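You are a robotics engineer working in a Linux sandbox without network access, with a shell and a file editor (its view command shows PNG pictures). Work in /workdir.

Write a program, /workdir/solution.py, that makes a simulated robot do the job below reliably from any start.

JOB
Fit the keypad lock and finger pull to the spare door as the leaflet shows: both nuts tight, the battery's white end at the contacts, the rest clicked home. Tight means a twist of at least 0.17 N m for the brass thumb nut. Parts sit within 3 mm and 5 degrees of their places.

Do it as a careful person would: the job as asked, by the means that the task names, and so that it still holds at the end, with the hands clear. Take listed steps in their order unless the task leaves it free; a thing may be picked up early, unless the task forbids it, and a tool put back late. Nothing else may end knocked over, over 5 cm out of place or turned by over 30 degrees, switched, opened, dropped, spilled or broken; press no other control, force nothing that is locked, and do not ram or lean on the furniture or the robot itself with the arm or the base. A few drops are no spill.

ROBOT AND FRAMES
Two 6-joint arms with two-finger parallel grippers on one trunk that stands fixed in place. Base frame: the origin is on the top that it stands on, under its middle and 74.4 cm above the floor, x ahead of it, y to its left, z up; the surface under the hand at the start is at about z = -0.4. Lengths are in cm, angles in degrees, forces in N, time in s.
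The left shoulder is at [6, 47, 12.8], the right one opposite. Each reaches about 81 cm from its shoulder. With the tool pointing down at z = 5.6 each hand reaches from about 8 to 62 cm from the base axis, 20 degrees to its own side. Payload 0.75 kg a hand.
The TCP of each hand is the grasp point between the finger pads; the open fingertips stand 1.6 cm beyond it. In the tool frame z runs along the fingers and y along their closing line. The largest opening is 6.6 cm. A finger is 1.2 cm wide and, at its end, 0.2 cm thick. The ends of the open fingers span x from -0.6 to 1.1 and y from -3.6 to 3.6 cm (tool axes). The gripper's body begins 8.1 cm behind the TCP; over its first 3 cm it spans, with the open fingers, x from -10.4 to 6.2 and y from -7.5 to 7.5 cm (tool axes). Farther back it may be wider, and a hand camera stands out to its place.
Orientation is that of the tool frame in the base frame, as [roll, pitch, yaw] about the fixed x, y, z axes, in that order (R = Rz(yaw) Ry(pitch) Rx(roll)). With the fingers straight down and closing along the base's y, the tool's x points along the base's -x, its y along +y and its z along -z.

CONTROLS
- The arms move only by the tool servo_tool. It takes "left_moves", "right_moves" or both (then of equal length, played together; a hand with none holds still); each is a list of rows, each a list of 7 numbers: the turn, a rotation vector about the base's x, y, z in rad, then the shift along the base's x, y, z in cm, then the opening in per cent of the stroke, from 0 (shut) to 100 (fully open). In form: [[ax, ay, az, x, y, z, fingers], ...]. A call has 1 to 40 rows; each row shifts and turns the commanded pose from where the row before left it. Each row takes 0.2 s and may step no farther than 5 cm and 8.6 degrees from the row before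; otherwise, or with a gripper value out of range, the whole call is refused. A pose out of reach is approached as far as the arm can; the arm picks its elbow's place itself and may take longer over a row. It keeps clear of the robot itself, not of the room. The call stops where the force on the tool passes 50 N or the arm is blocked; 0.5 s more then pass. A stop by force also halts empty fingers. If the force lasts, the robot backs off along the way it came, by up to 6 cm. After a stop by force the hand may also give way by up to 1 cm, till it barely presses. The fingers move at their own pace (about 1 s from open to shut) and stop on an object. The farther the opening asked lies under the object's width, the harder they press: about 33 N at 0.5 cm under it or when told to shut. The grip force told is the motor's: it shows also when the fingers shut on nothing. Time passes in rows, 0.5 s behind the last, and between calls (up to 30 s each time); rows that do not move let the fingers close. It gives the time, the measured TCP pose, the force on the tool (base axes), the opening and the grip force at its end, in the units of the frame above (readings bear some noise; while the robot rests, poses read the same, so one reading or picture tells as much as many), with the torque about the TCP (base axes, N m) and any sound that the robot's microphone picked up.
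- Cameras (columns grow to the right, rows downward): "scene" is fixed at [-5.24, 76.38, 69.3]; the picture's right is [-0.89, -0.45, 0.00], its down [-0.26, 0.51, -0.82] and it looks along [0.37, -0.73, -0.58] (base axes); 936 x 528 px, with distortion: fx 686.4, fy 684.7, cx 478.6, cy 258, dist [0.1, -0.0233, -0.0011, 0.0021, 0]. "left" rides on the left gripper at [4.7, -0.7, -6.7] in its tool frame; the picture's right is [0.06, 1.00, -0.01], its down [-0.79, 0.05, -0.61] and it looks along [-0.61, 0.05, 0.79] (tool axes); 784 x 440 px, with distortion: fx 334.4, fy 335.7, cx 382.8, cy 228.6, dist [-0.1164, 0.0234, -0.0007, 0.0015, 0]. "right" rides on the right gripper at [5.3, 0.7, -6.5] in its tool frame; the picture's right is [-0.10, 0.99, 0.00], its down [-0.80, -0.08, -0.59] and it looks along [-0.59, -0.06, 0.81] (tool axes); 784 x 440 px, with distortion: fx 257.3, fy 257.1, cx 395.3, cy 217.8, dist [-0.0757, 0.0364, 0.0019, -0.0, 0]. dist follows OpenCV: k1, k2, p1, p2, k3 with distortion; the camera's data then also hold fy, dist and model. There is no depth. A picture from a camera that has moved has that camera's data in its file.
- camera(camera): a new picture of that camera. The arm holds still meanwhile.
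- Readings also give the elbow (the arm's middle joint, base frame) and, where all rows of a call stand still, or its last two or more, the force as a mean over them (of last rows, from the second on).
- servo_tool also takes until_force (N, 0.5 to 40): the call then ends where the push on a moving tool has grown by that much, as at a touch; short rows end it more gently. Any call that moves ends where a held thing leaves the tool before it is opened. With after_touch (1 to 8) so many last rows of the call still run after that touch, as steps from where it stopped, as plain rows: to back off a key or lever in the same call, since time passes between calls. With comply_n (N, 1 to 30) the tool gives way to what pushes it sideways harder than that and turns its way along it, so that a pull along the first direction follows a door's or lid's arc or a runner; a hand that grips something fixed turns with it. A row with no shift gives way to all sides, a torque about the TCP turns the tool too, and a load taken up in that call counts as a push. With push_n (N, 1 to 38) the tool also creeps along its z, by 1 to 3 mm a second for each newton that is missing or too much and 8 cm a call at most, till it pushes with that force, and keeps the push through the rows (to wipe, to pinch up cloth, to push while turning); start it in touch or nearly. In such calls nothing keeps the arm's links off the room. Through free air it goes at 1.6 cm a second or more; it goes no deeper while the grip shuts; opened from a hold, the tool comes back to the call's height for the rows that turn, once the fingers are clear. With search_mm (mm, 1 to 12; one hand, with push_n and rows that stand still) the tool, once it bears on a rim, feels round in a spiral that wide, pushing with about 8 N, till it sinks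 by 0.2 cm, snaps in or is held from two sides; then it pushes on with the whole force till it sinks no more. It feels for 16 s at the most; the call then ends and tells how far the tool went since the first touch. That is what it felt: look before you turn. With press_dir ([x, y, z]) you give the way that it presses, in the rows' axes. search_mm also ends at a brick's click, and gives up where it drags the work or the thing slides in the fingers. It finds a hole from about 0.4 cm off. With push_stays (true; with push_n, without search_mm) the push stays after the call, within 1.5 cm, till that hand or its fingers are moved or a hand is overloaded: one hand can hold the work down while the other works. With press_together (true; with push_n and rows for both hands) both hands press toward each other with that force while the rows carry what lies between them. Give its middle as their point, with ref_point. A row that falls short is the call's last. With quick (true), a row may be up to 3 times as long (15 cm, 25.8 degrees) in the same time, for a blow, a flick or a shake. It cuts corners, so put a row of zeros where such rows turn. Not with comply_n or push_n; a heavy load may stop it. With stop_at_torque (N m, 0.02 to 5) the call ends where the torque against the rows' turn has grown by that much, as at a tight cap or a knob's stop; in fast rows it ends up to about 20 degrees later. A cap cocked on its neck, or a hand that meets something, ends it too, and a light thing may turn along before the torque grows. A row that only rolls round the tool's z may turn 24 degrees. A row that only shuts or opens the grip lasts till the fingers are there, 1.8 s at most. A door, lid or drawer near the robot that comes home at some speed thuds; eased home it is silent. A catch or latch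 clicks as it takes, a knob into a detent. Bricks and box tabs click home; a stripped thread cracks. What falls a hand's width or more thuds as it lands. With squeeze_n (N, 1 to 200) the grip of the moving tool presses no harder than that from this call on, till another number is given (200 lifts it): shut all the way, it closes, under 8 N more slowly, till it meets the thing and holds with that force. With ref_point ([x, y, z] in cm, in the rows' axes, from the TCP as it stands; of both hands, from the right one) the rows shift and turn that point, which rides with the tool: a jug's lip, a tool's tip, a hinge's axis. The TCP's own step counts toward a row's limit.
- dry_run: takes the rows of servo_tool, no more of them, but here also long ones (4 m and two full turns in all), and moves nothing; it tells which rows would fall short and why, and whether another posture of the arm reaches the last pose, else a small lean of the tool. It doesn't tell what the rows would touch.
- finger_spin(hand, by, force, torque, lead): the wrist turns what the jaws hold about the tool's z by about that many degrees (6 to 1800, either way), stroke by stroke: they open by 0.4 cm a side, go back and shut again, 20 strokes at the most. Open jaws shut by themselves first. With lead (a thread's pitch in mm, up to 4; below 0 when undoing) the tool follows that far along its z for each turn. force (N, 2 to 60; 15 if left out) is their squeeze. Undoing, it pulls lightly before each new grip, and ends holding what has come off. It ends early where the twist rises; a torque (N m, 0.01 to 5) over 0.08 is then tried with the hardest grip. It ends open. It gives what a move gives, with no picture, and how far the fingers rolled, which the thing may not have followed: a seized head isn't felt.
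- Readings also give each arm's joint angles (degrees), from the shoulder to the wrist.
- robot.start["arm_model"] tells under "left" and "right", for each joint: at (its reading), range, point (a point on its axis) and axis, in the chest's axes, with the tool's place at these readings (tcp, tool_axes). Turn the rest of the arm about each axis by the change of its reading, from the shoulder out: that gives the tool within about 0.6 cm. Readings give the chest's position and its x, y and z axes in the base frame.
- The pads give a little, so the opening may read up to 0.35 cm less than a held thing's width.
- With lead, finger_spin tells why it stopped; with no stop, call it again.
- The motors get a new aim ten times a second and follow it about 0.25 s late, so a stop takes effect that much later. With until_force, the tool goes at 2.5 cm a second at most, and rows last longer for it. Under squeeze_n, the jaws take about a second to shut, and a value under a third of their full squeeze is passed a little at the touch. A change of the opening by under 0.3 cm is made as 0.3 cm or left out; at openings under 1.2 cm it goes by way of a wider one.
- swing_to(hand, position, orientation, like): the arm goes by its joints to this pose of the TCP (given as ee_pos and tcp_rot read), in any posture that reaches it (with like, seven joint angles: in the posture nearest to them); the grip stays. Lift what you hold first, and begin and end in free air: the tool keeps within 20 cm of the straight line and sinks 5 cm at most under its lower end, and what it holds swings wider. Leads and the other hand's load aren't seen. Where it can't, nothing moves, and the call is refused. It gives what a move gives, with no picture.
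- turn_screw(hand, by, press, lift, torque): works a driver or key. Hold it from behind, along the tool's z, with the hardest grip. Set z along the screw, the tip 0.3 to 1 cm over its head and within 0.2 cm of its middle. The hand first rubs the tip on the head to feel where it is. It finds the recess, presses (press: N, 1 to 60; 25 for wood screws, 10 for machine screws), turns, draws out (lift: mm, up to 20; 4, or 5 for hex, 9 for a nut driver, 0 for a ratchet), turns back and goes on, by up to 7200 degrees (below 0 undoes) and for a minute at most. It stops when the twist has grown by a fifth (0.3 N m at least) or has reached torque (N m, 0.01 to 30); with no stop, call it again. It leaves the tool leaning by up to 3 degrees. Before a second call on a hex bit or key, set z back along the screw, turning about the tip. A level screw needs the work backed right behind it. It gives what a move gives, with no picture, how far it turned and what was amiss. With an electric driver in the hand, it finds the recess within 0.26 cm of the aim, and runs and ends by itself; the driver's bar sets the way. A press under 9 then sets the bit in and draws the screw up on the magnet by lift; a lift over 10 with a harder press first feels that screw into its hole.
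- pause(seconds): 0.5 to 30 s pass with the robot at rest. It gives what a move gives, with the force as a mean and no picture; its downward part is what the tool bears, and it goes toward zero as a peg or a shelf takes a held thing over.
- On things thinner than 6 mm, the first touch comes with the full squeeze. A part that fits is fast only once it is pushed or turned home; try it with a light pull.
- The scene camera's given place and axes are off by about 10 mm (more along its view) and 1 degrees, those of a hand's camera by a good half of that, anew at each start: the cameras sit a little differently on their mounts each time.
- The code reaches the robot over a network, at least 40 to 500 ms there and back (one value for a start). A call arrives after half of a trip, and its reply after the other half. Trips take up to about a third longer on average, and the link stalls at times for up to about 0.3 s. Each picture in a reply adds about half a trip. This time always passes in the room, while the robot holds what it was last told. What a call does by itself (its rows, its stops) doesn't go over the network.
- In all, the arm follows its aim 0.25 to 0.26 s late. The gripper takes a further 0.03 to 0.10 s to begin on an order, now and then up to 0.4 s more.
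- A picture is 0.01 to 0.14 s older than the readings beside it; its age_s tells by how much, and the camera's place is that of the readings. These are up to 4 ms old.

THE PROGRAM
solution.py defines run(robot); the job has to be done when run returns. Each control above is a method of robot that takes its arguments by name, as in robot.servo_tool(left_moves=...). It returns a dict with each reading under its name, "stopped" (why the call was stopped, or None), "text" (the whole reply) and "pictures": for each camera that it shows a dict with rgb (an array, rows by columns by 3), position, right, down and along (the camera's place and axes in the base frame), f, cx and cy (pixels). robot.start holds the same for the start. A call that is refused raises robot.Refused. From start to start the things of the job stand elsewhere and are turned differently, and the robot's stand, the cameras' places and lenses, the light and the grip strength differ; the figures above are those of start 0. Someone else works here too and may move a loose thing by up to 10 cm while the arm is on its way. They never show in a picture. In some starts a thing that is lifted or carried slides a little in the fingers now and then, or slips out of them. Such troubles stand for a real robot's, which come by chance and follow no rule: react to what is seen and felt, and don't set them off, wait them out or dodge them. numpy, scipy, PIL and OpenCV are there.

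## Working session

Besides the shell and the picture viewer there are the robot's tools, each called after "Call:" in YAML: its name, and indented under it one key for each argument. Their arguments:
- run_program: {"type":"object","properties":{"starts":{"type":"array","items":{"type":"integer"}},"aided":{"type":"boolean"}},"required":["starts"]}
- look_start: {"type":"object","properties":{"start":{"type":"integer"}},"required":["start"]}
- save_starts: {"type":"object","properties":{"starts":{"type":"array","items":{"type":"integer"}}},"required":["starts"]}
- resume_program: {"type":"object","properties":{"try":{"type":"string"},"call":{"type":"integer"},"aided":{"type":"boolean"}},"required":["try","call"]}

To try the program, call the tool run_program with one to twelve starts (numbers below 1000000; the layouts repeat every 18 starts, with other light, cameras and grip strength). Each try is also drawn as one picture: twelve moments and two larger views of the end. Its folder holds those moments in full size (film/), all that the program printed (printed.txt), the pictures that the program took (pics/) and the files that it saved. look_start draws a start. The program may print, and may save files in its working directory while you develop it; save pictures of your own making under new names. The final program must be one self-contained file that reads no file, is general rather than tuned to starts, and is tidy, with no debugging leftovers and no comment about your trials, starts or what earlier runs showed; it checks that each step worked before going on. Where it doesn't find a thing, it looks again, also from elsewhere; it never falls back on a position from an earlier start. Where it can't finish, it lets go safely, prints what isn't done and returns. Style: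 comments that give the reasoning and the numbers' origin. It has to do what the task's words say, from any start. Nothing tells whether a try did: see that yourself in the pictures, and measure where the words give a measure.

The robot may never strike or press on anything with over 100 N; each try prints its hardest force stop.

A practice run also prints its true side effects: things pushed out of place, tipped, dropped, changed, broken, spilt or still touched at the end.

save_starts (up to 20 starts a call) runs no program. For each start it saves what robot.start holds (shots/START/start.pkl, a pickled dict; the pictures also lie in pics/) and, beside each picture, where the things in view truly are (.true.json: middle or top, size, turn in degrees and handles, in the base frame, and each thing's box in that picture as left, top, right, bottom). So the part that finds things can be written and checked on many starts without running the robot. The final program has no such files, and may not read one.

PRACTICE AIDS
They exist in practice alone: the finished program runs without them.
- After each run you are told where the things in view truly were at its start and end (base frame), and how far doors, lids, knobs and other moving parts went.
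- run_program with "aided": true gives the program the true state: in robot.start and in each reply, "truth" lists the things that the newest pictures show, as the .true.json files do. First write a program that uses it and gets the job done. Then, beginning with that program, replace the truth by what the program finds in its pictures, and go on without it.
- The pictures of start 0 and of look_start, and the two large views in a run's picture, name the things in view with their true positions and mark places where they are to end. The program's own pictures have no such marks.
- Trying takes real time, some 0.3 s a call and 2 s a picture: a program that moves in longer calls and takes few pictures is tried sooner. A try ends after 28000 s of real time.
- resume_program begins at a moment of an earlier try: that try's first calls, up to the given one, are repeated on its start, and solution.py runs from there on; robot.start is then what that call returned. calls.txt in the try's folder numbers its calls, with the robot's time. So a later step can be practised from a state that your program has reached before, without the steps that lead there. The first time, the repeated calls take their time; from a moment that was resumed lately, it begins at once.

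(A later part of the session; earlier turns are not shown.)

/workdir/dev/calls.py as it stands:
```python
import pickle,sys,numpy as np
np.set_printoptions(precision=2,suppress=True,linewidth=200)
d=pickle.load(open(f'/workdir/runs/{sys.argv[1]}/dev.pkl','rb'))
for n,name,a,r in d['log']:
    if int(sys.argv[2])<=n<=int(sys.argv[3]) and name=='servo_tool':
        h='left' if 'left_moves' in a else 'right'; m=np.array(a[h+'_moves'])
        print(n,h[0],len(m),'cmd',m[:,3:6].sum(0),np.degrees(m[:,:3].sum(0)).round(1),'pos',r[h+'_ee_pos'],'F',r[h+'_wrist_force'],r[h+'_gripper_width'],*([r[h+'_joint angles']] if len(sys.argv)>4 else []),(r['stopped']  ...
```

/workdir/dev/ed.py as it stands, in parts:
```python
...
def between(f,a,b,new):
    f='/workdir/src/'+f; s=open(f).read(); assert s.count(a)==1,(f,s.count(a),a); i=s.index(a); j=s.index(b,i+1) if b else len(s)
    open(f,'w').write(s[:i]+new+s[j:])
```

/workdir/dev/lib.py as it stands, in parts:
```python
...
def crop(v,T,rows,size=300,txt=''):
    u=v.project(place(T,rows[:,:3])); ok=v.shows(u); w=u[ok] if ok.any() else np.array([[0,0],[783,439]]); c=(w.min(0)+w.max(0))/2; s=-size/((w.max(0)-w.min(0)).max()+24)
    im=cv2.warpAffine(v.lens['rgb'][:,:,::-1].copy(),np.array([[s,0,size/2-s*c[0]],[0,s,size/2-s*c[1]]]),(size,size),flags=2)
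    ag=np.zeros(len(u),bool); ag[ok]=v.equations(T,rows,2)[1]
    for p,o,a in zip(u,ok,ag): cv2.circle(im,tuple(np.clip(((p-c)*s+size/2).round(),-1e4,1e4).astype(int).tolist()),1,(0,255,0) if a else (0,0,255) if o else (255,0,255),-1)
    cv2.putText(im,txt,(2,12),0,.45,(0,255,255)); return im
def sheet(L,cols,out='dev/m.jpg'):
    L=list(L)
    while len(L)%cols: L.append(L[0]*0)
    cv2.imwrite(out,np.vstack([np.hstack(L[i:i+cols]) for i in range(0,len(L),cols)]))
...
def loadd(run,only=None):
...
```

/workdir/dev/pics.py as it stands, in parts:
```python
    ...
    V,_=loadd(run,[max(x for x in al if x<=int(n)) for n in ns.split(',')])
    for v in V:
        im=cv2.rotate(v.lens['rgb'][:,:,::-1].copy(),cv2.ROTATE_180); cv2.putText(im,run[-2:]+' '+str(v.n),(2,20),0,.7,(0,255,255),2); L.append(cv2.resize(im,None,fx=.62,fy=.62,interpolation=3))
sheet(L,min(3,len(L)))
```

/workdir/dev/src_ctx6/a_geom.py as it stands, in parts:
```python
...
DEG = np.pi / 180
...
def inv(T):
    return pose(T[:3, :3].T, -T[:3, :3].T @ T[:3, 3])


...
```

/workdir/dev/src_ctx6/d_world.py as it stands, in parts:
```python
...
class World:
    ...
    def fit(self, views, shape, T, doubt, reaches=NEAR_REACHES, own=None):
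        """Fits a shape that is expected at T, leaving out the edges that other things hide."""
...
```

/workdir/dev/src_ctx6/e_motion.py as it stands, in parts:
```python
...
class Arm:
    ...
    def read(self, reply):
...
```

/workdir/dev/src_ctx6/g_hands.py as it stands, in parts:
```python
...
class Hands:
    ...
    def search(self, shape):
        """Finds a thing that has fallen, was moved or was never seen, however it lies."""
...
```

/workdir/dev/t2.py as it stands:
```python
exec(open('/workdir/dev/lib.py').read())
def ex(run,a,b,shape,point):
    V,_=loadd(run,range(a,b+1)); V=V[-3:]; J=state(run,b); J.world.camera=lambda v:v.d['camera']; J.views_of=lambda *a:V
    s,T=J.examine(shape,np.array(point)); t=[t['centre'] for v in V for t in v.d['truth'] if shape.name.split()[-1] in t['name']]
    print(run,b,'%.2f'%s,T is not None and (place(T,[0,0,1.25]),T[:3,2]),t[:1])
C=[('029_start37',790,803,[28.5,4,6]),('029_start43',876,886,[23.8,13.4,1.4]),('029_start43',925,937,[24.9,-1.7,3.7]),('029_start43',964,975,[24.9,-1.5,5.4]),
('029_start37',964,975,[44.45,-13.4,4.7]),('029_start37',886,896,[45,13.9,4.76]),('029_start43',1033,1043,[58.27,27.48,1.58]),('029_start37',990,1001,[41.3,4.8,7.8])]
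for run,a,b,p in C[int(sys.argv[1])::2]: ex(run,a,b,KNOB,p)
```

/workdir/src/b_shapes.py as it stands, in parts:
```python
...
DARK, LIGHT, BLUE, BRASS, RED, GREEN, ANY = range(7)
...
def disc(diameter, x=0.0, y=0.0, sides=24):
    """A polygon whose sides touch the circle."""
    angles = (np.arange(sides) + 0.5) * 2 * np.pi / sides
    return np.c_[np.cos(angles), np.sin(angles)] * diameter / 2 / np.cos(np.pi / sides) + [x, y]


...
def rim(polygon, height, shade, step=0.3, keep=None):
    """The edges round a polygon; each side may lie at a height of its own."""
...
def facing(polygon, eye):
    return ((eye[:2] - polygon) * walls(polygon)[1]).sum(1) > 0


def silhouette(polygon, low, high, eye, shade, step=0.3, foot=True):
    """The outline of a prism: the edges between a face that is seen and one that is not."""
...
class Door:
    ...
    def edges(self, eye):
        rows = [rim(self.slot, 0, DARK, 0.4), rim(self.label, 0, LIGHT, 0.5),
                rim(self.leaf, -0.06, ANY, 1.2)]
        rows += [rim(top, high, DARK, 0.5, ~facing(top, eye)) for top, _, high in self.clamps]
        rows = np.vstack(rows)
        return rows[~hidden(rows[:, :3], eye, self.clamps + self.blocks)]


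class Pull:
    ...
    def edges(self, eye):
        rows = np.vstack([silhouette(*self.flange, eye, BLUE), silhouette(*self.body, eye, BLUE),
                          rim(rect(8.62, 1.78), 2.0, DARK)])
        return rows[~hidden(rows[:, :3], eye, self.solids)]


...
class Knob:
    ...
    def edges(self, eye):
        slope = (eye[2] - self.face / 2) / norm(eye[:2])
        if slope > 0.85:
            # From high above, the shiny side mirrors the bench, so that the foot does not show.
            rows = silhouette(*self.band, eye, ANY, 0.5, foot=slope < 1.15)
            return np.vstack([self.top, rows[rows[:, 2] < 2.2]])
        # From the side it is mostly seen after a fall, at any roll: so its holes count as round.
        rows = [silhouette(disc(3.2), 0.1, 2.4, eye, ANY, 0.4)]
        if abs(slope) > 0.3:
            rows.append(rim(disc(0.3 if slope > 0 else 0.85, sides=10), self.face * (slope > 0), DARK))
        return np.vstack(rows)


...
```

```bash
cd /workdir && sed -i 's/silhouette(disc(3.2), 0.1, 2.4, eye, ANY, 0.4)/silhouette(disc(3.2), 0.1, 2.4, eye, LIGHT, 0.4)/' src/b_shapes.py && python - <<'E'
s=open('/workdir/dev/t2.py').read()
s=s.replace("C=[(","""    for v in V:
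        f=J.world.fit([v],shape,T,[DEG]*3+[.15]*3); L.append(crop(v,f.pose,shape.edges(inv(f.pose)[:3,3]),240,'%d %.2f'%(v.n,f.share)))
L=[]
C=[(""")+"\nsheet(L[:6],6,'dev/m%s.jpg'%sys.argv[1])\n"
open('/workdir/dev/t2.py','w').write(s)
E
(python dev/t2.py 0 & python dev/t2.py 1; wait) 2>&1 | sed 's/array//g' | cut -c1-170; python -c "
import cv2,numpy as np; cv2.imwrite('/workdir/dev/m.jpg',np.vstack([cv2.imread('/workdir/dev/m%d.jpg'%i) for i in (0,1)]))"
```

```text
   search knob [28.5  4.   6. ] [(66, 93), (62, 82), (58, 11), (58, 10), (57, 6), (56, 25)]
029_start37 803 0.66 (([27.46,  2.31,  4.8 ]), ([-0.  ,  1.  , -0.06])) [[28.0, 2.4, 4.7]]
   search knob [24.9 -1.7  3.7] [(74, 88), (72, 90), (61, 61), (52, 11), (50, 14), (47, 23)]
029_start43 937 0.74 (([23.71, -2.27,  5.39]), ([-0.9 , -0.44,  0.04])) [[23.6, -2.0, 5.4]]
   search knob [ 44.45 -13.4    4.7 ] [(53, 15), (51, 23), (51, 18), (49, 22), (49, 21), (48, 27)]
029_start37 975 0.53 (([ 44.66, -11.59,   4.24]), ([ 0.24, -0.1 ,  0.97])) [[28.0, 2.4, 4.7]]
   search knob [58.27 27.48  1.58] [(67, 51), (62, 10), (58, 7), (55, 63), (53, 24), (51, 18)]
029_start43 1043 0.67 (([59.9 , 32.06,  2.  ]), ([-0.25,  0.74,  0.63])) [[23.6, -2.0, 5.4]]
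   search knob [23.8 13.4  1.4] [(70, 86), (63, 85), (62, 87), (59, 58), (57, 62), (52, 11)]
029_start43 886 0.70 (([23.68, 14.22,  1.63]), ([ 0.15, -0.99,  0.07])) [[23.4, 14.6, 1.5]]
   search knob [24.9 -1.5  5.4] [(72, 90), (71, 90), (55, 13), (52, 12), (47, 8), (41, 55)]
029_start43 975 0.72 (([23.69, -2.24,  5.37]), ([-0.9 , -0.44,  0.  ])) [[23.6, -2.0, 5.4]]
   search knob [45.   13.9   4.76] [(67, 52), (64, 90), (53, 29), (52, 12), (51, 10), (50, 75)]
029_start37 896 0.67 (([42.61,  8.65,  8.28]), ([-0.23,  0.75,  0.62])) [[28.0, 2.4, 4.7]]
   search knob [41.3  4.8  7.8] [(62, 75), (59, 23), (52, 58), (51, 104), (49, 14), (48, 18)]
029_start37 1001 0.62 (([39.73,  6.65,  7.42]), ([-0.05, -0.97,  0.25])) [[28.0, 2.4, 4.7]]
```

View /workdir/dev/m.jpg

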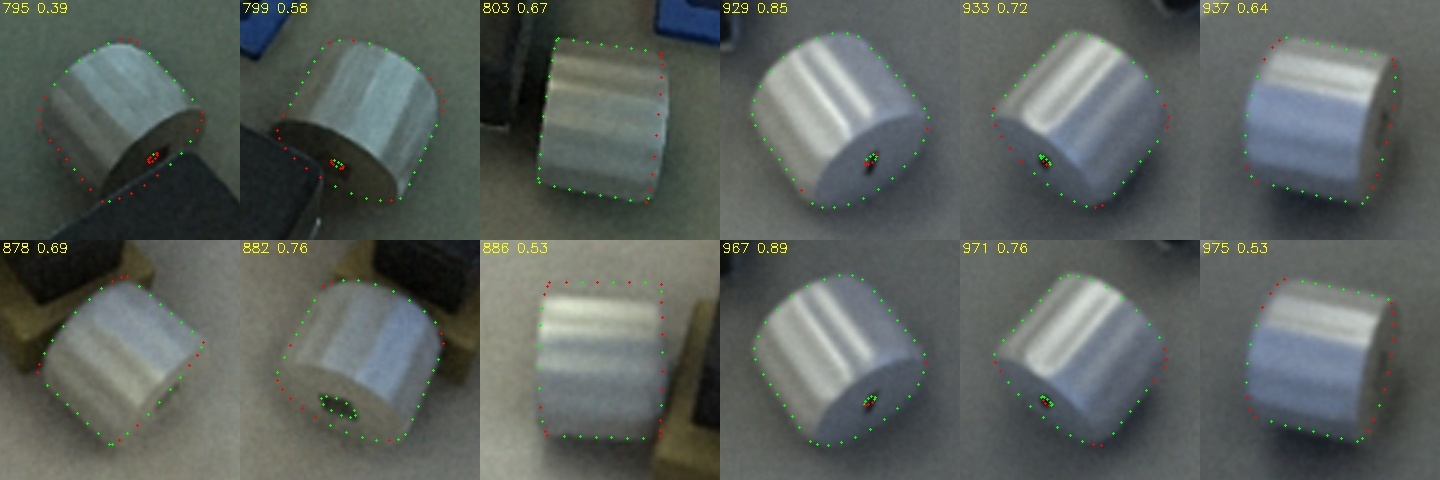

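```bash
cd /workdir && cat > dev/e1.py <<'E'
exec(open('/workdir/dev/ed.py').read())
between('b_shapes.py','        # From the side it is mostly seen after','\n\nclass Key','''        # From the side it is mostly seen after a fall. Then it is the ends that mirror the bench,
        # and as it may have rolled any way, the holes in them count as round.
        rows = silhouette(disc(3.15), 0.1, 2.35, np.r_[eye[:2], 1], LIGHT, 0.5)
        rows[rows[:, 8] != 0, 6:8] *= 0.05
        hole = rim(disc(0.3 if slope > 0 else 0.85, sides=10), self.face * (slope > 0), DARK)
        return np.vstack([rows, hole]) if abs(slope) > 0.3 else rows
''')
E
python dev/e1.py; (python dev/t2.py 0 & python dev/t2.py 1; wait) 2>&1 | sed 's/array//g' | cut -c1-170
```

```text
   search knob [28.5  4.   6. ] [(73, 88), (58, 11), (57, 61), (57, 6), (56, 14), (55, 14)]
029_start37 803 0.73 (([27.49,  2.39,  4.77]), ([-0.  , -1.  ,  0.04])) [[28.0, 2.4, 4.7]]
   search knob [24.9 -1.7  3.7] [(57, 82), (54, 90), (53, 37), (53, 15), (52, 94), (52, 11)]
029_start43 937 0.57 (([23.81, -2.29,  5.51]), ([0.88, 0.45, 0.15])) [[23.6, -2.0, 5.4]]
   search knob [ 44.45 -13.4    4.7 ] [(71, 28), (53, 29), (53, 21), (53, 15), (52, 30), (51, 31)]
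029_start37 975 0.71 (([ 44.55, -11.33,   4.39]), ([ 0.32, -0.34,  0.88])) [[28.0, 2.4, 4.7]]
   search knob [58.27 27.48  1.58] [(66, 68), (64, 12), (63, 95), (63, 85), (58, 7), (53, 60)]
029_start43 1043 0.66 (([58.54, 32.05,  1.92]), ([-0.28,  0.89,  0.37])) [[23.6, -2.0, 5.4]]
   search knob [23.8 13.4  1.4] [(71, 88), (65, 90), (55, 90), (52, 66), (52, 11), (52, 9)]
029_start43 886 0.71 (([23.66, 14.36,  1.6 ]), ([ 0.13, -0.99,  0.04])) [[23.4, 14.6, 1.5]]
   search knob [24.9 -1.5  5.4] [(55, 13), (52, 12), (51, 94), (48, 94), (47, 8), (34, 39)]
029_start43 975 0.55 (([23.83, -2.37,  5.34]), ([-0.03,  0.22,  0.98])) [[23.6, -2.0, 5.4]]
   search knob [45.   13.9   4.76] [(72, 90), (69, 93), (67, 52), (60, 12), (59, 94), (59, 17)]
029_start37 896 0.72 (([42.87,  8.3 ,  7.85]), ([-0.27,  0.96, -0.  ])) [[28.0, 2.4, 4.7]]
   search knob [41.3  4.8  7.8] [(63, 88), (59, 23), (57, 91), (53, 90), (49, 14), (48, 18)]
029_start37 1001 0.63 (([41.28,  8.31,  7.88]), ([-0.03, -1.  ,  0.04])) [[28.0, 2.4, 4.7]]
```

```bash
cd /workdir && cat > dev/e1.py <<'E'
exec(open('/workdir/dev/ed.py').read())
between('b_shapes.py','        # From the side it is mostly seen after','\n\nclass Key','''        # From the side it is mostly seen after a fall, at any roll: so its holes count as round.
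        rows = silhouette(disc(3.2), 0.1, 2.4, eye, ANY, 0.4)
        if abs(slope) < 0.3:
            return rows
        end, hole = (2.45, 0.3) if slope > 0 else (0.05, 0.85)
        return np.vstack([rows, rim(disc(3.05), end, ANY, keep=facing(disc(3.05), eye)),
                          rim(disc(hole, sides=14), end, DARK)])
''')
E
python dev/e1.py; (python dev/t2.py 0 & python dev/t2.py 1; wait) 2>&1 | sed 's/array//g' | cut -c1-170
```

```text
   search knob [28.5  4.   6. ] [(84, 88), (78, 89), (57, 6), (56, 14), (55, 14), (53, 95)]
029_start37 803 0.84 (([27.51,  2.4 ,  4.77]), ([ 0.  , -1.  ,  0.03])) [[28.0, 2.4, 4.7]]
   search knob [24.9 -1.7  3.7] [(73, 91), (71, 90), (62, 89), (55, 59), (49, 14), (46, 16)]
029_start43 937 0.73 (([23.69, -2.27,  5.37]), ([-0.9 , -0.44, -0.02])) [[23.6, -2.0, 5.4]]
   search knob [ 44.45 -13.4    4.7 ] [(64, 102), (61, 67), (57, 99), (57, 77), (56, 23), (53, 57)]
029_start37 975 0.64 (([ 43.96, -14.52,   4.42]), ([-0.98,  0.05, -0.2 ])) [[28.0, 2.4, 4.7]]
   search knob [58.27 27.48  1.58] [(58, 7), (55, 12), (53, 24), (51, 104), (47, 81), (46, 56)]
029_start43 1043 0.58 (([59.23, 33.06,  1.41]), ([ 0.03, -0.12,  0.99])) [[23.6, -2.0, 5.4]]
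   search knob [23.8 13.4  1.4] [(72, 90), (67, 88), (64, 72), (59, 67), (52, 85), (52, 11)]
029_start43 886 0.72 (([23.66, 14.35,  1.54]), ([ 0.14, -0.99, -0.  ])) [[23.4, 14.6, 1.5]]
   search knob [24.9 -1.5  5.4] [(65, 90), (62, 90), (53, 13), (52, 97), (52, 65), (47, 8)]
029_start43 975 0.65 (([23.72, -2.21,  5.37]), ([0.91, 0.42, 0.  ])) [[23.6, -2.0, 5.4]]
   search knob [45.   13.9   4.76] [(73, 92), (64, 94), (64, 90), (62, 55), (61, 90), (56, 90)]
029_start37 896 0.73 (([41.24,  8.04,  7.9 ]), ([ 0.03,  1.  , -0.04])) [[28.0, 2.4, 4.7]]
   search knob [41.3  4.8  7.8] [(60, 96), (59, 23), (53, 96), (52, 88), (49, 14), (48, 18)]
029_start37 1001 0.60 (([41.13,  6.95,  7.94]), ([-0.01,  0.99, -0.1 ])) [[28.0, 2.4, 4.7]]
```

```bash
cd /workdir && f(){ grep -a "DROP\|SLIP\|!!\|search\|found\| put \|fetch\|twist\|seated\|stroke" runs/029_start$1/log.txt | sed -n "/$2/,\$p" | sed 's/ [0-9]*s\]/]/; s/  */ /g; s/\b0\././g' | cut -c1-${4:-150} | head -$3; }; f 41 "DROP finger" 26; echo; f 46 "DROP thumb" 32 130
```

```text
[87] DROP finger pull [ 43.93 -13.12 7.05]
[90] SLIP finger pull 3.08 .00 [ 43.92 -13.13 7.07]
[90] !! the finger pull has slipped
[106] search finger pull [ 43.92 -13.13 -.68] [(46, 48), (45, 25), (43, 43), (43, 6), (37, 32), (29, 39)]
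[131] search finger pull [ 43.92 -22.88 1.14] [(80, 180), (57, 73), (54, 73), (52, 29), (51, 30), (45, 0)]
[131] found [ 44.04 -23.06 1.15] truth-est [ .36 .06 -1.95] yaw .3 tilt 180
[132] fetch finger pull right False [ 44.04 -23.06 1.15] [-.15 . -.08] r[ -. 180. .]
[158] put [-.18 -.12 .03] r[ .2 -.5 -.1] 180.00 [ .5 1.8 12.1]
[176] search finger pull [25.61 .21 3.03] [(71, 180), (51, 67), (44, 27), (43, 25), (33, 15), (32, 15)]
[201] search finger pull [25.61 .21 5. ] [(72, 180), (52, 0), (50, 5), (49, 61), (38, 10), (35, 10)]
[213] search finger pull [19.82 17.28 .84] [(47, 53), (36, 30), (35, 36), (33, 100), (32, 98), (30, 17)]
[257] search finger pull [24.79 .32 4.66] [(72, 180), (47, 28), (46, 68), (46, 8), (41, 75), (30, 19)]
[259] !! the left arm was stopped on its way
[274] search finger pull [25.61 .21 3.09] [(71, 180), (44, 28), (43, 27), (41, 68), (29, 74), (28, 22)]
[298] search finger pull [25.36 .21 5.02] [(71, 180), (47, 0), (39, 69), (36, 74), (36, 9), (29, 14)]
[310] search finger pull [17.86 11.71 -.72] [(39, 17), (35, 96), (32, 96), (32, 72), (30, 24), (26, 11)]
[354] search finger pull [24.54 .57 4.67] [(71, 180), (52, 66), (44, 75), (44, 28), (31, 14), (30, 19)]
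[371] search finger pull [14.63 41.18 .85] [(30, 72), (29, 58), (24, 23)]
[385] search finger pull [68.42 56.18 .85] [(32, 85), (32, 16), (31, 100), (31, 19), (30, 100), (30, 16)]
[428] search finger pull [24.79 -.21 4.67] [(69, 180), (51, 43), (48, 57), (43, 21), (28, 72)]
[441] search finger pull [ 40.17 -14.33 3.09] [(53, 95), (52, 97), (50, 9), (48, 90), (44, 170), (41, 90)]
[454] search finger pull [-.79 15.76 .85] [(42, 85), (41, 55), (40, 85), (37, 0), (36, 6), (35, 5)]
[454] found [25.6 .15 5.01] truth-est [ .3 -.05 -2.01] yaw .4 tilt 180
[455] fetch finger pull left False [25.6 .15 5.01] [-.15 -. -.08] r[ . 180. -.]
[483] put [ . -.02 . ] r[ . -.2 .2] 180.00 [ .6 -1.4 10.1]
[501] search finger pull [25.46 -. 3.08] [(70, 180), (47, 62), (45, 45), (40, 27), (39, 83), (38, 83)]

[230] DROP thumb nut [28.42 7.07 10.44]
[233] SLIP thumb nut 2.34 .00 [28.4 6.99 10.46]
[233] !! the thumb nut has slipped
[249] search thumb nut [28.4 6.99 4.09] [(83, 180), (76, 9), (76, 6), (75, 10), (75, 7), (75, 6)]
[262] search thumb nut [23.08 6.66 4.45] [(76, 180), (75, 180), (67, 10), (66, 0), (65, 0), (64, 14)]
[286] search thumb nut [23.15 6.54 3.12] [(82, 180), (80, 180), (75, 13), (74, 12), (73, 12), (72, 11)]
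[286] found [23.09 6.62 4.47] truth-est [5.01 .38 6.03] yaw .0 tilt 1
[287] fetch thumb nut right False [23.09 6.62 4.47] [ .52 . -.34] r[ . 140. .]
[317] !! the fingers did not get round the thumb nut
[322] fetch thumb nut left False [23.1 6.47 4.48] [.66 . .04] r[-172.6 . -51.1]
[363] put [-.05 -.14 .01] r[.3 .8 .6] 109.59 [-.1 2.1 10.8]
[382] search thumb nut [26.06 -1.71 3.14] [(75, 90), (74, 90), (59, 79), (40, 23), (38, 37), (37, 35)]
[406] search thumb nut [26.06 -1.55 4.4 ] [(73, 90), (70, 90), (62, 90), (61, 83), (60, 90), (39, 180)]
[418] search thumb nut [16.61 -1.41 3.15] [(48, 27), (48, 25), (46, 27), (44, 27), (41, 42), (38, 85)]
[462] search thumb nut [24.85 -2.41 4.36] [(68, 90), (65, 90), (45, 28), (42, 26), (41, 25), (38, 34)]
[477] search thumb nut [62.29 26.63 5.28] [(46, 25), (43, 22), (35, 59), (35, 25), (34, 56), (32, 56)]
[489] search thumb nut [62.79 34.52 .5 ] [(37, 62), (36, 155), (36, 100), (34, 104), (30, 90), (30, 42)]
[532] search thumb nut [ 26.8 -29.18 3.1 ] []
[544] search thumb nut [26.05 -1.64 4.35] [(67, 90), (66, 90), (62, 90), (61, 90), (40, 34), (39, 28)]
[557] search thumb nut [64.48 19.48 .5 ] [(36, 21), (30, 44), (29, 44), (29, 23), (29, 22), (28, 83)]
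[557] found [26.11 -1.66 4.36] truth-est [-.91 -.24 -1.36] yaw -.0 tilt 90
[558] fetch thumb nut right False [26.11 -1.66 4.36] [-. -.99 1.19] r[ 39. 39. -83.7]
[564] fetch thumb nut right False [26.11 -1.78 4.34] [-.12 -.98 1.19] r[ 42. 37.2 -90.1]
[592] put [-.03 .02 -.18] r[.4 .2 .3] 13.80 [-.8 -.1 1.3]
[608] search thumb nut [25.46 -. 3.1 ] [(93, 0), (92, 0), (91, 0), (90, 0), (89, 0), (88, 5)]
[608] found [25.42 .12 3.12] truth-est [-.22 .08 -.02] yaw .0 tilt 0
[609] fetch thumb nut left True [25.42 .12 3.12] [-.04 -.14 2.03] r[ -. -. -105.]
[660] seated thumb nut 1.00 [-.08 -.05 -.05 -. ] truth-est [-.25 .05 .1 ] yaw -.0 tilt 0
[669] stroke 0 [-.13 -.16 .38] r[ .5 -.3 37.2] [ 2.3 -5.7 .4] 2.38 .10
[717] stroke 12 [-.12 -.17 .12] r[ .3 -. 37.3] [ 6.2 -10.6 -7.1] 2.38 .10
[765] stroke 24 [-.03 -.11 .21] r[ .2 -.4 37.3] [ 9.8 -14.4 -10.6] 2.34 .07
[781] stroke 28 [ .14 -.02 .12] r[ .1 .2 36.8] [ 6.6 -8.3 -.6] 2.42 .30
```

```bash
cd /workdir && grep -a "!!\|twist\|seated\|stroke" runs/029_start46/log.txt | sed 's/ [0-9]*s\]/]/; s/  */ /g; s/\b0\././g' | cut -c1-150 | sed -n '9,48p'; echo; grep -a "!!\|twist\|seated th\|stroke" runs/029_start43/log.txt | sed 's/ [0-9]*s\]/]/; s/  */ /g; s/\b0\././g' | cut -c1-120 | grep -B4 -A2 "come tight"
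```

```text
[765] stroke 24 [-.03 -.11 .21] r[ .2 -.4 37.3] [ 9.8 -14.4 -10.6] 2.34 .07
[781] stroke 28 [ .14 -.02 .12] r[ .1 .2 36.8] [ 6.6 -8.3 -.6] 2.42 .30
[789] twist [.04 .27 .33 .33 .33] .09 .15
[886] seated thumb nut .97 [-.07 -.13 -.1 . ] truth-est [-.26 .26 .14] yaw -.0 tilt 0
[894] stroke 0 [-.24 -.17 .29] r[ .8 -.5 37.6] [ 4.4 -6.6 .7] 2.42 .12
[901] !! the thumb nut did not come tight
[914] stroke 0 [-.11 -.08 .44] r[ .3 -.1 37.7] [ 2.1 -2.9 .3] 2.38 .10
[933] !! the thumb nut did not come tight
[944] stroke 0 [-.16 -.14 .37] r[ .7 . 37.4] [ 1.2 -3.2 .2] 2.34 .10
[963] !! the thumb nut did not come tight
[975] stroke 0 [-.12 -.11 .39] r[ .1 .2 37.6] [ 1.3 -3. .1] 2.34 .06
[1002] !! the thumb nut did not come tight
[1013] stroke 0 [-.15 -.14 .44] r[ .5 -.2 37.5] [ 2.4 -3.8 .6] 2.38 .09
[1040] !! the thumb nut did not come tight
[1051] stroke 0 [-.09 -.08 .35] r[ .3 .2 37.6] [ 9. -8.5 2.5] 2.42 .10
[1066] !! the thumb nut did not come tight
[1079] stroke 0 [-.13 -.11 .18] r[ .7 -.3 37.4] [-2.2 .3 -.4] 2.34 .09
[1095] stroke 4 [.17 .11 .52] r[ .2 .8 37.3] [ 4.1 -4.7 -.5] 2.38 .21
[1104] twist [-.07 .33 .25 .34 .34 .41] .11 .15
[1167] seated battery .87 [.01 .03 .12 .01] truth-est [-.26 .08 .04] yaw .2 tilt 0
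[1184] seated battery .87 [. .03 . .01] truth-est [-.26 .09 .06] yaw .2 tilt 0
[1205] !! the keypad cover has slipped
[1419] seated keypad cover .98 [ .05 -.05 -.01 -. ] truth-est [-.32 .16 .09] yaw .5 tilt 0
[1478] seated knob .98 [ .02 .02 .16 -. ] truth-est [-.29 .05 -.03] yaw .6 tilt 0
[1560] seated key 1.00 [ .01 -.03 .01 -.01] truth-est [-.29 .11 -.04] yaw .1 tilt 0
[1580] !! the key stand has slipped

[507] stroke 9 [-.43 -.55 -.09] r[ 1.8 -.8 37.9] [-1.7 .4 -.4] 2.41 .16
[524] twist [-.03 .05 .04 .06 .03 .05 .05 .07 .02 .03 .03 .05 .05 .06] .07 .60
[532] stroke 12 [-.26 -.47 -.08] r[ 1.6 -.9 37.6] [ 1.1 -3.9 -.5] 2.38 .11
[580] stroke 24 [-.06 -.3 -.08] r[ 1.2 -.6 37.3] [ 2.7 -3.1 . ] 2.41 .11
[596] !! the thumb nut did not come tight
[608] stroke 0 [-.36 -.53 -.07] r[ 1.6 -1. 37.8] [ 1.9 -5. -.8] 2.35 .13
[612] stroke 1 [ .14 -.17 .22] r[ .9 .7 37.3] [ 6.2 -9.1 4.4] 2.41 .29
```

```bash
cd /workdir && python dev/calls.py 029_start46 895 899; python dev/calls.py 029_start46 926 931;  python dev/calls.py 029_start46 957 961; python dev/calls.py 029_start43 590 594; grep -a "come tight" runs/02[578]*/log.txt | head
```

```text
895 l 2 cmd [0. 0. 0.] [0. 0. 0.] pos [43.77, 8.68, 6.08] F [-3.8, 3.5, -0.7] 4.2 
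896 l 11 cmd [-0.08  0.    0.07] [ 1.8 -0.7 75.7] pos [43.15, 9.38, 5.9] F [-7.6, 9.7, 1.6] 4.3 
897 l 2 cmd [0. 0. 0.] [0. 0. 0.] pos [43.17, 9.56, 5.93] F [-3.2, 4.3, 2.7] 3.88 
898 l 2 cmd [0. 0. 0.] [0. 0. 0.] pos [43.08, 9.66, 5.92] F [-2.6, 2.5, -1.9] 4.17 
899 l 2 cmd [0. 0. 0.] [0. 0. 0.] pos [43.08, 9.66, 5.92] F [-2.3, 1.3, -2.2] 4.17 
926 l 11 cmd [0. 0. 0.] [ -1.6   0.3 -76. ] pos [43.67, 8.69, 5.88] F [12.3, -13.5, 0.4] 2.42 
927 l 2 cmd [0. 0. 0.] [0. 0. 0.] pos [43.76, 8.84, 5.87] F [-1.4, 2.1, 0.1] 4.2 
928 l 11 cmd [-0.08 -0.03  0.13] [ 1.6 -0.3 75.7] pos [43.24, 9.4, 5.93] F [3.7, 0.4, 2.9] 4.27 
929 l 2 cmd [0. 0. 0.] [0. 0. 0.] pos [43.2, 9.57, 5.92] F [2.0, 0.0, 0.2] 3.81 
930 l 2 cmd [0. 0. 0.] [0. 0. 0.] pos [43.24, 9.42, 5.93] F [1.9, -0.4, 0.0] 4.23 
931 l 2 cmd [0. 0. 0.] [0. 0. 0.] pos [43.24, 9.42, 5.93] F [1.4, -1.3, 0.3] 4.23 
957 l 2 cmd [0. 0. 0.] [0. 0. 0.] pos [43.76, 8.9, 5.87] F [-2.2, 2.3, 0.3] 4.17 
958 l 11 cmd [-0.08 -0.04  0.13] [ 1.9 -0.1 75.6] pos [43.22, 9.43, 5.93] F [0.8, 2.4, -1.4] 4.23 
959 l 2 cmd [0. 0. 0.] [0. 0. 0.] pos [43.32, 9.61, 5.91] F [2.4, -0.8, -0.4] 3.74 
960 l 2 cmd [0. 0. 0.] [0. 0. 0.] pos [43.36, 9.5, 5.91] F [1.7, -0.9, 1.1] 4.17 
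961 l 2 cmd [0. 0. 0.] [0. 0. 0.] pos [43.36, 9.5, 5.91] F [2.0, -1.0, 0.0] 4.17 
590 l 11 cmd [-0.09  0.11  0.03] [ 3.2 -0.6 75.1] pos [42.46, 3.82, 6.88] F [-6.7, 10.4, -2.0] 4.23 
591 l 2 cmd [0. 0. 0.] [0. 0. 0.] pos [42.44, 3.97, 6.89] F [-9.4, 12.5, -4.3] 3.81 
592 l 2 cmd [0. 0. 0.] [0. 0. 0.] pos [42.53, 3.84, 6.92] F [-6.5, 7.7, -0.8] 4.23 
593 l 2 cmd [0. 0. 0.] [0. 0. 0.] pos [42.53, 3.84, 6.92] F [-6.3, 8.1, -1.6] 4.23 
594 l 4 cmd [-0.01 -0.07  2.  ] [0. 0. 0.] pos [42.63, 3.65, 9.29] F [-6.8, 10.0, -1.6] 4.23 
runs/025_start19/log.txt:[1916 2936s]   !! the thumb nut did not come tight
runs/025_start22/log.txt:[961 1357s]   !! the thumb nut did not come tight
runs/025_start22/log.txt:[2551 3243s]   !! the thumb nut did not come tight
runs/025_start23/log.txt:[896 1483s]   !! the thumb nut did not come tight
runs/025_start23/log.txt:[2472 3628s]   !! the thumb nut did not come tight
runs/025_start23/log.txt:[2600 3827s]   !! the thumb nut did not come tight
runs/025_start25/log.txt:[736 1413s]   !! the thumb nut did not come tight
runs/025_start25/log.txt:[1012 1852s]   !! the thumb nut did not come tight
runs/025_start25/log.txt:[1308 2350s]   !! the thumb nut did not come tight
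runs/025_start25/log.txt:[1563 2729s]   !! the thumb nut did not come tight
```

```bash
cd /workdir && grep -a "DROP\|SLIP\|!!\|search\|found\| put \|fetch\|stopped" runs/029_start40/log.txt | sed -n "/DROP key stand/,\$p" | sed 's/ [0-9]*s\]/]/; s/  */ /g; s/\b0\././g' | cut -c1-150 | head -16; cat > dev/t2.py <<'E'
exec(open('/workdir/dev/lib.py').read())
import re
t=open('/workdir/runs/029_start40/log.txt').read(); n=int(re.search(r'\[(\d+) \d+s\] +search key stand',t).group(1))
V,_=loadd('029_start40',range(n-10,n+1)); print([t for v in V for t in v.d['truth'] if 'key' in t['name'] and 'pad' not in t['name']][:2])
sheet([cv2.resize(v.lens['rgb'][:,:,::-1],(520,292)) for v in V[-3:]],3)
E
python dev/t2.py
```

```text
[942] DROP key stand [ 20.94 -31.16 5.98]
[945] SLIP key stand 4.33 .00 [ 20.92 -30.9 6.02]
[945] !! the key stand has slipped
[981] > servo_tool {} stopped in row 20 (left hand): the force on the tool passed its limit at 69 N (the readings are from after the stop); the comman
[982] > servo_tool {} stopped in row 4 (left hand): the force on the tool passed its limit at 71 N (the readings are from after the stop); the command
[982] !! the left arm was stopped: stopped in row 4 (left hand): the force on the tool passed its limit at 71 N (the readings are from after the stop)
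[1019] > servo_tool {} stopped in row 19 (left hand): the force on the tool passed its limit at 50 N (the readings are from after the stop); the comma
[1019] !! the left arm was stopped on its way
[1069] search key [54.15 27.42 -.29] [(46, 164), (40, 23), (36, 16), (34, 36), (28, 36), (27, 170)]
[1073] > servo_tool {} stopped in row 3 (left hand): the force on the tool passed its limit at 70 N (the readings are from after the stop); the comman
[1073] !! the left arm was stopped: stopped in row 3 (left hand): the force on the tool passed its limit at 70 N (the readings are from after the stop
[1110] > servo_tool {} stopped in row 18 (left hand): the force on the tool passed its limit at 55 N (the readings are from after the stop); the comma
[1110] !! the left arm was stopped on its way
[1147] > servo_tool {} stopped in row 21 (left hand): the force on the tool passed its limit at 61 N (the readings are from after the stop); the comma
[1148] > servo_tool {} stopped in row 4 (left hand): the force on the tool passed its limit at 69 N (the readings are from after the stop); the comman
[1148] !! the left arm was stopped: stopped in row 4 (left hand): the force on the tool passed its limit at 69 N (the readings are from after the stopTraceback (most recent call last):
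  File "/workdir/dev/t2.py", line 3, in <module>
    t=open('/workdir/runs/029_start40/log.txt').read(); n=int(re.search(r'\[(\d+) \d+s\] +search key stand',t).group(1))
                                                              ^^^^^^^^^^^^^^^^^^^^^^^^^^^^^^^^^^^^^^^^^^^^^^^^^^^^^^
AttributeError: 'NoneType' object has no attribute 'group'
```

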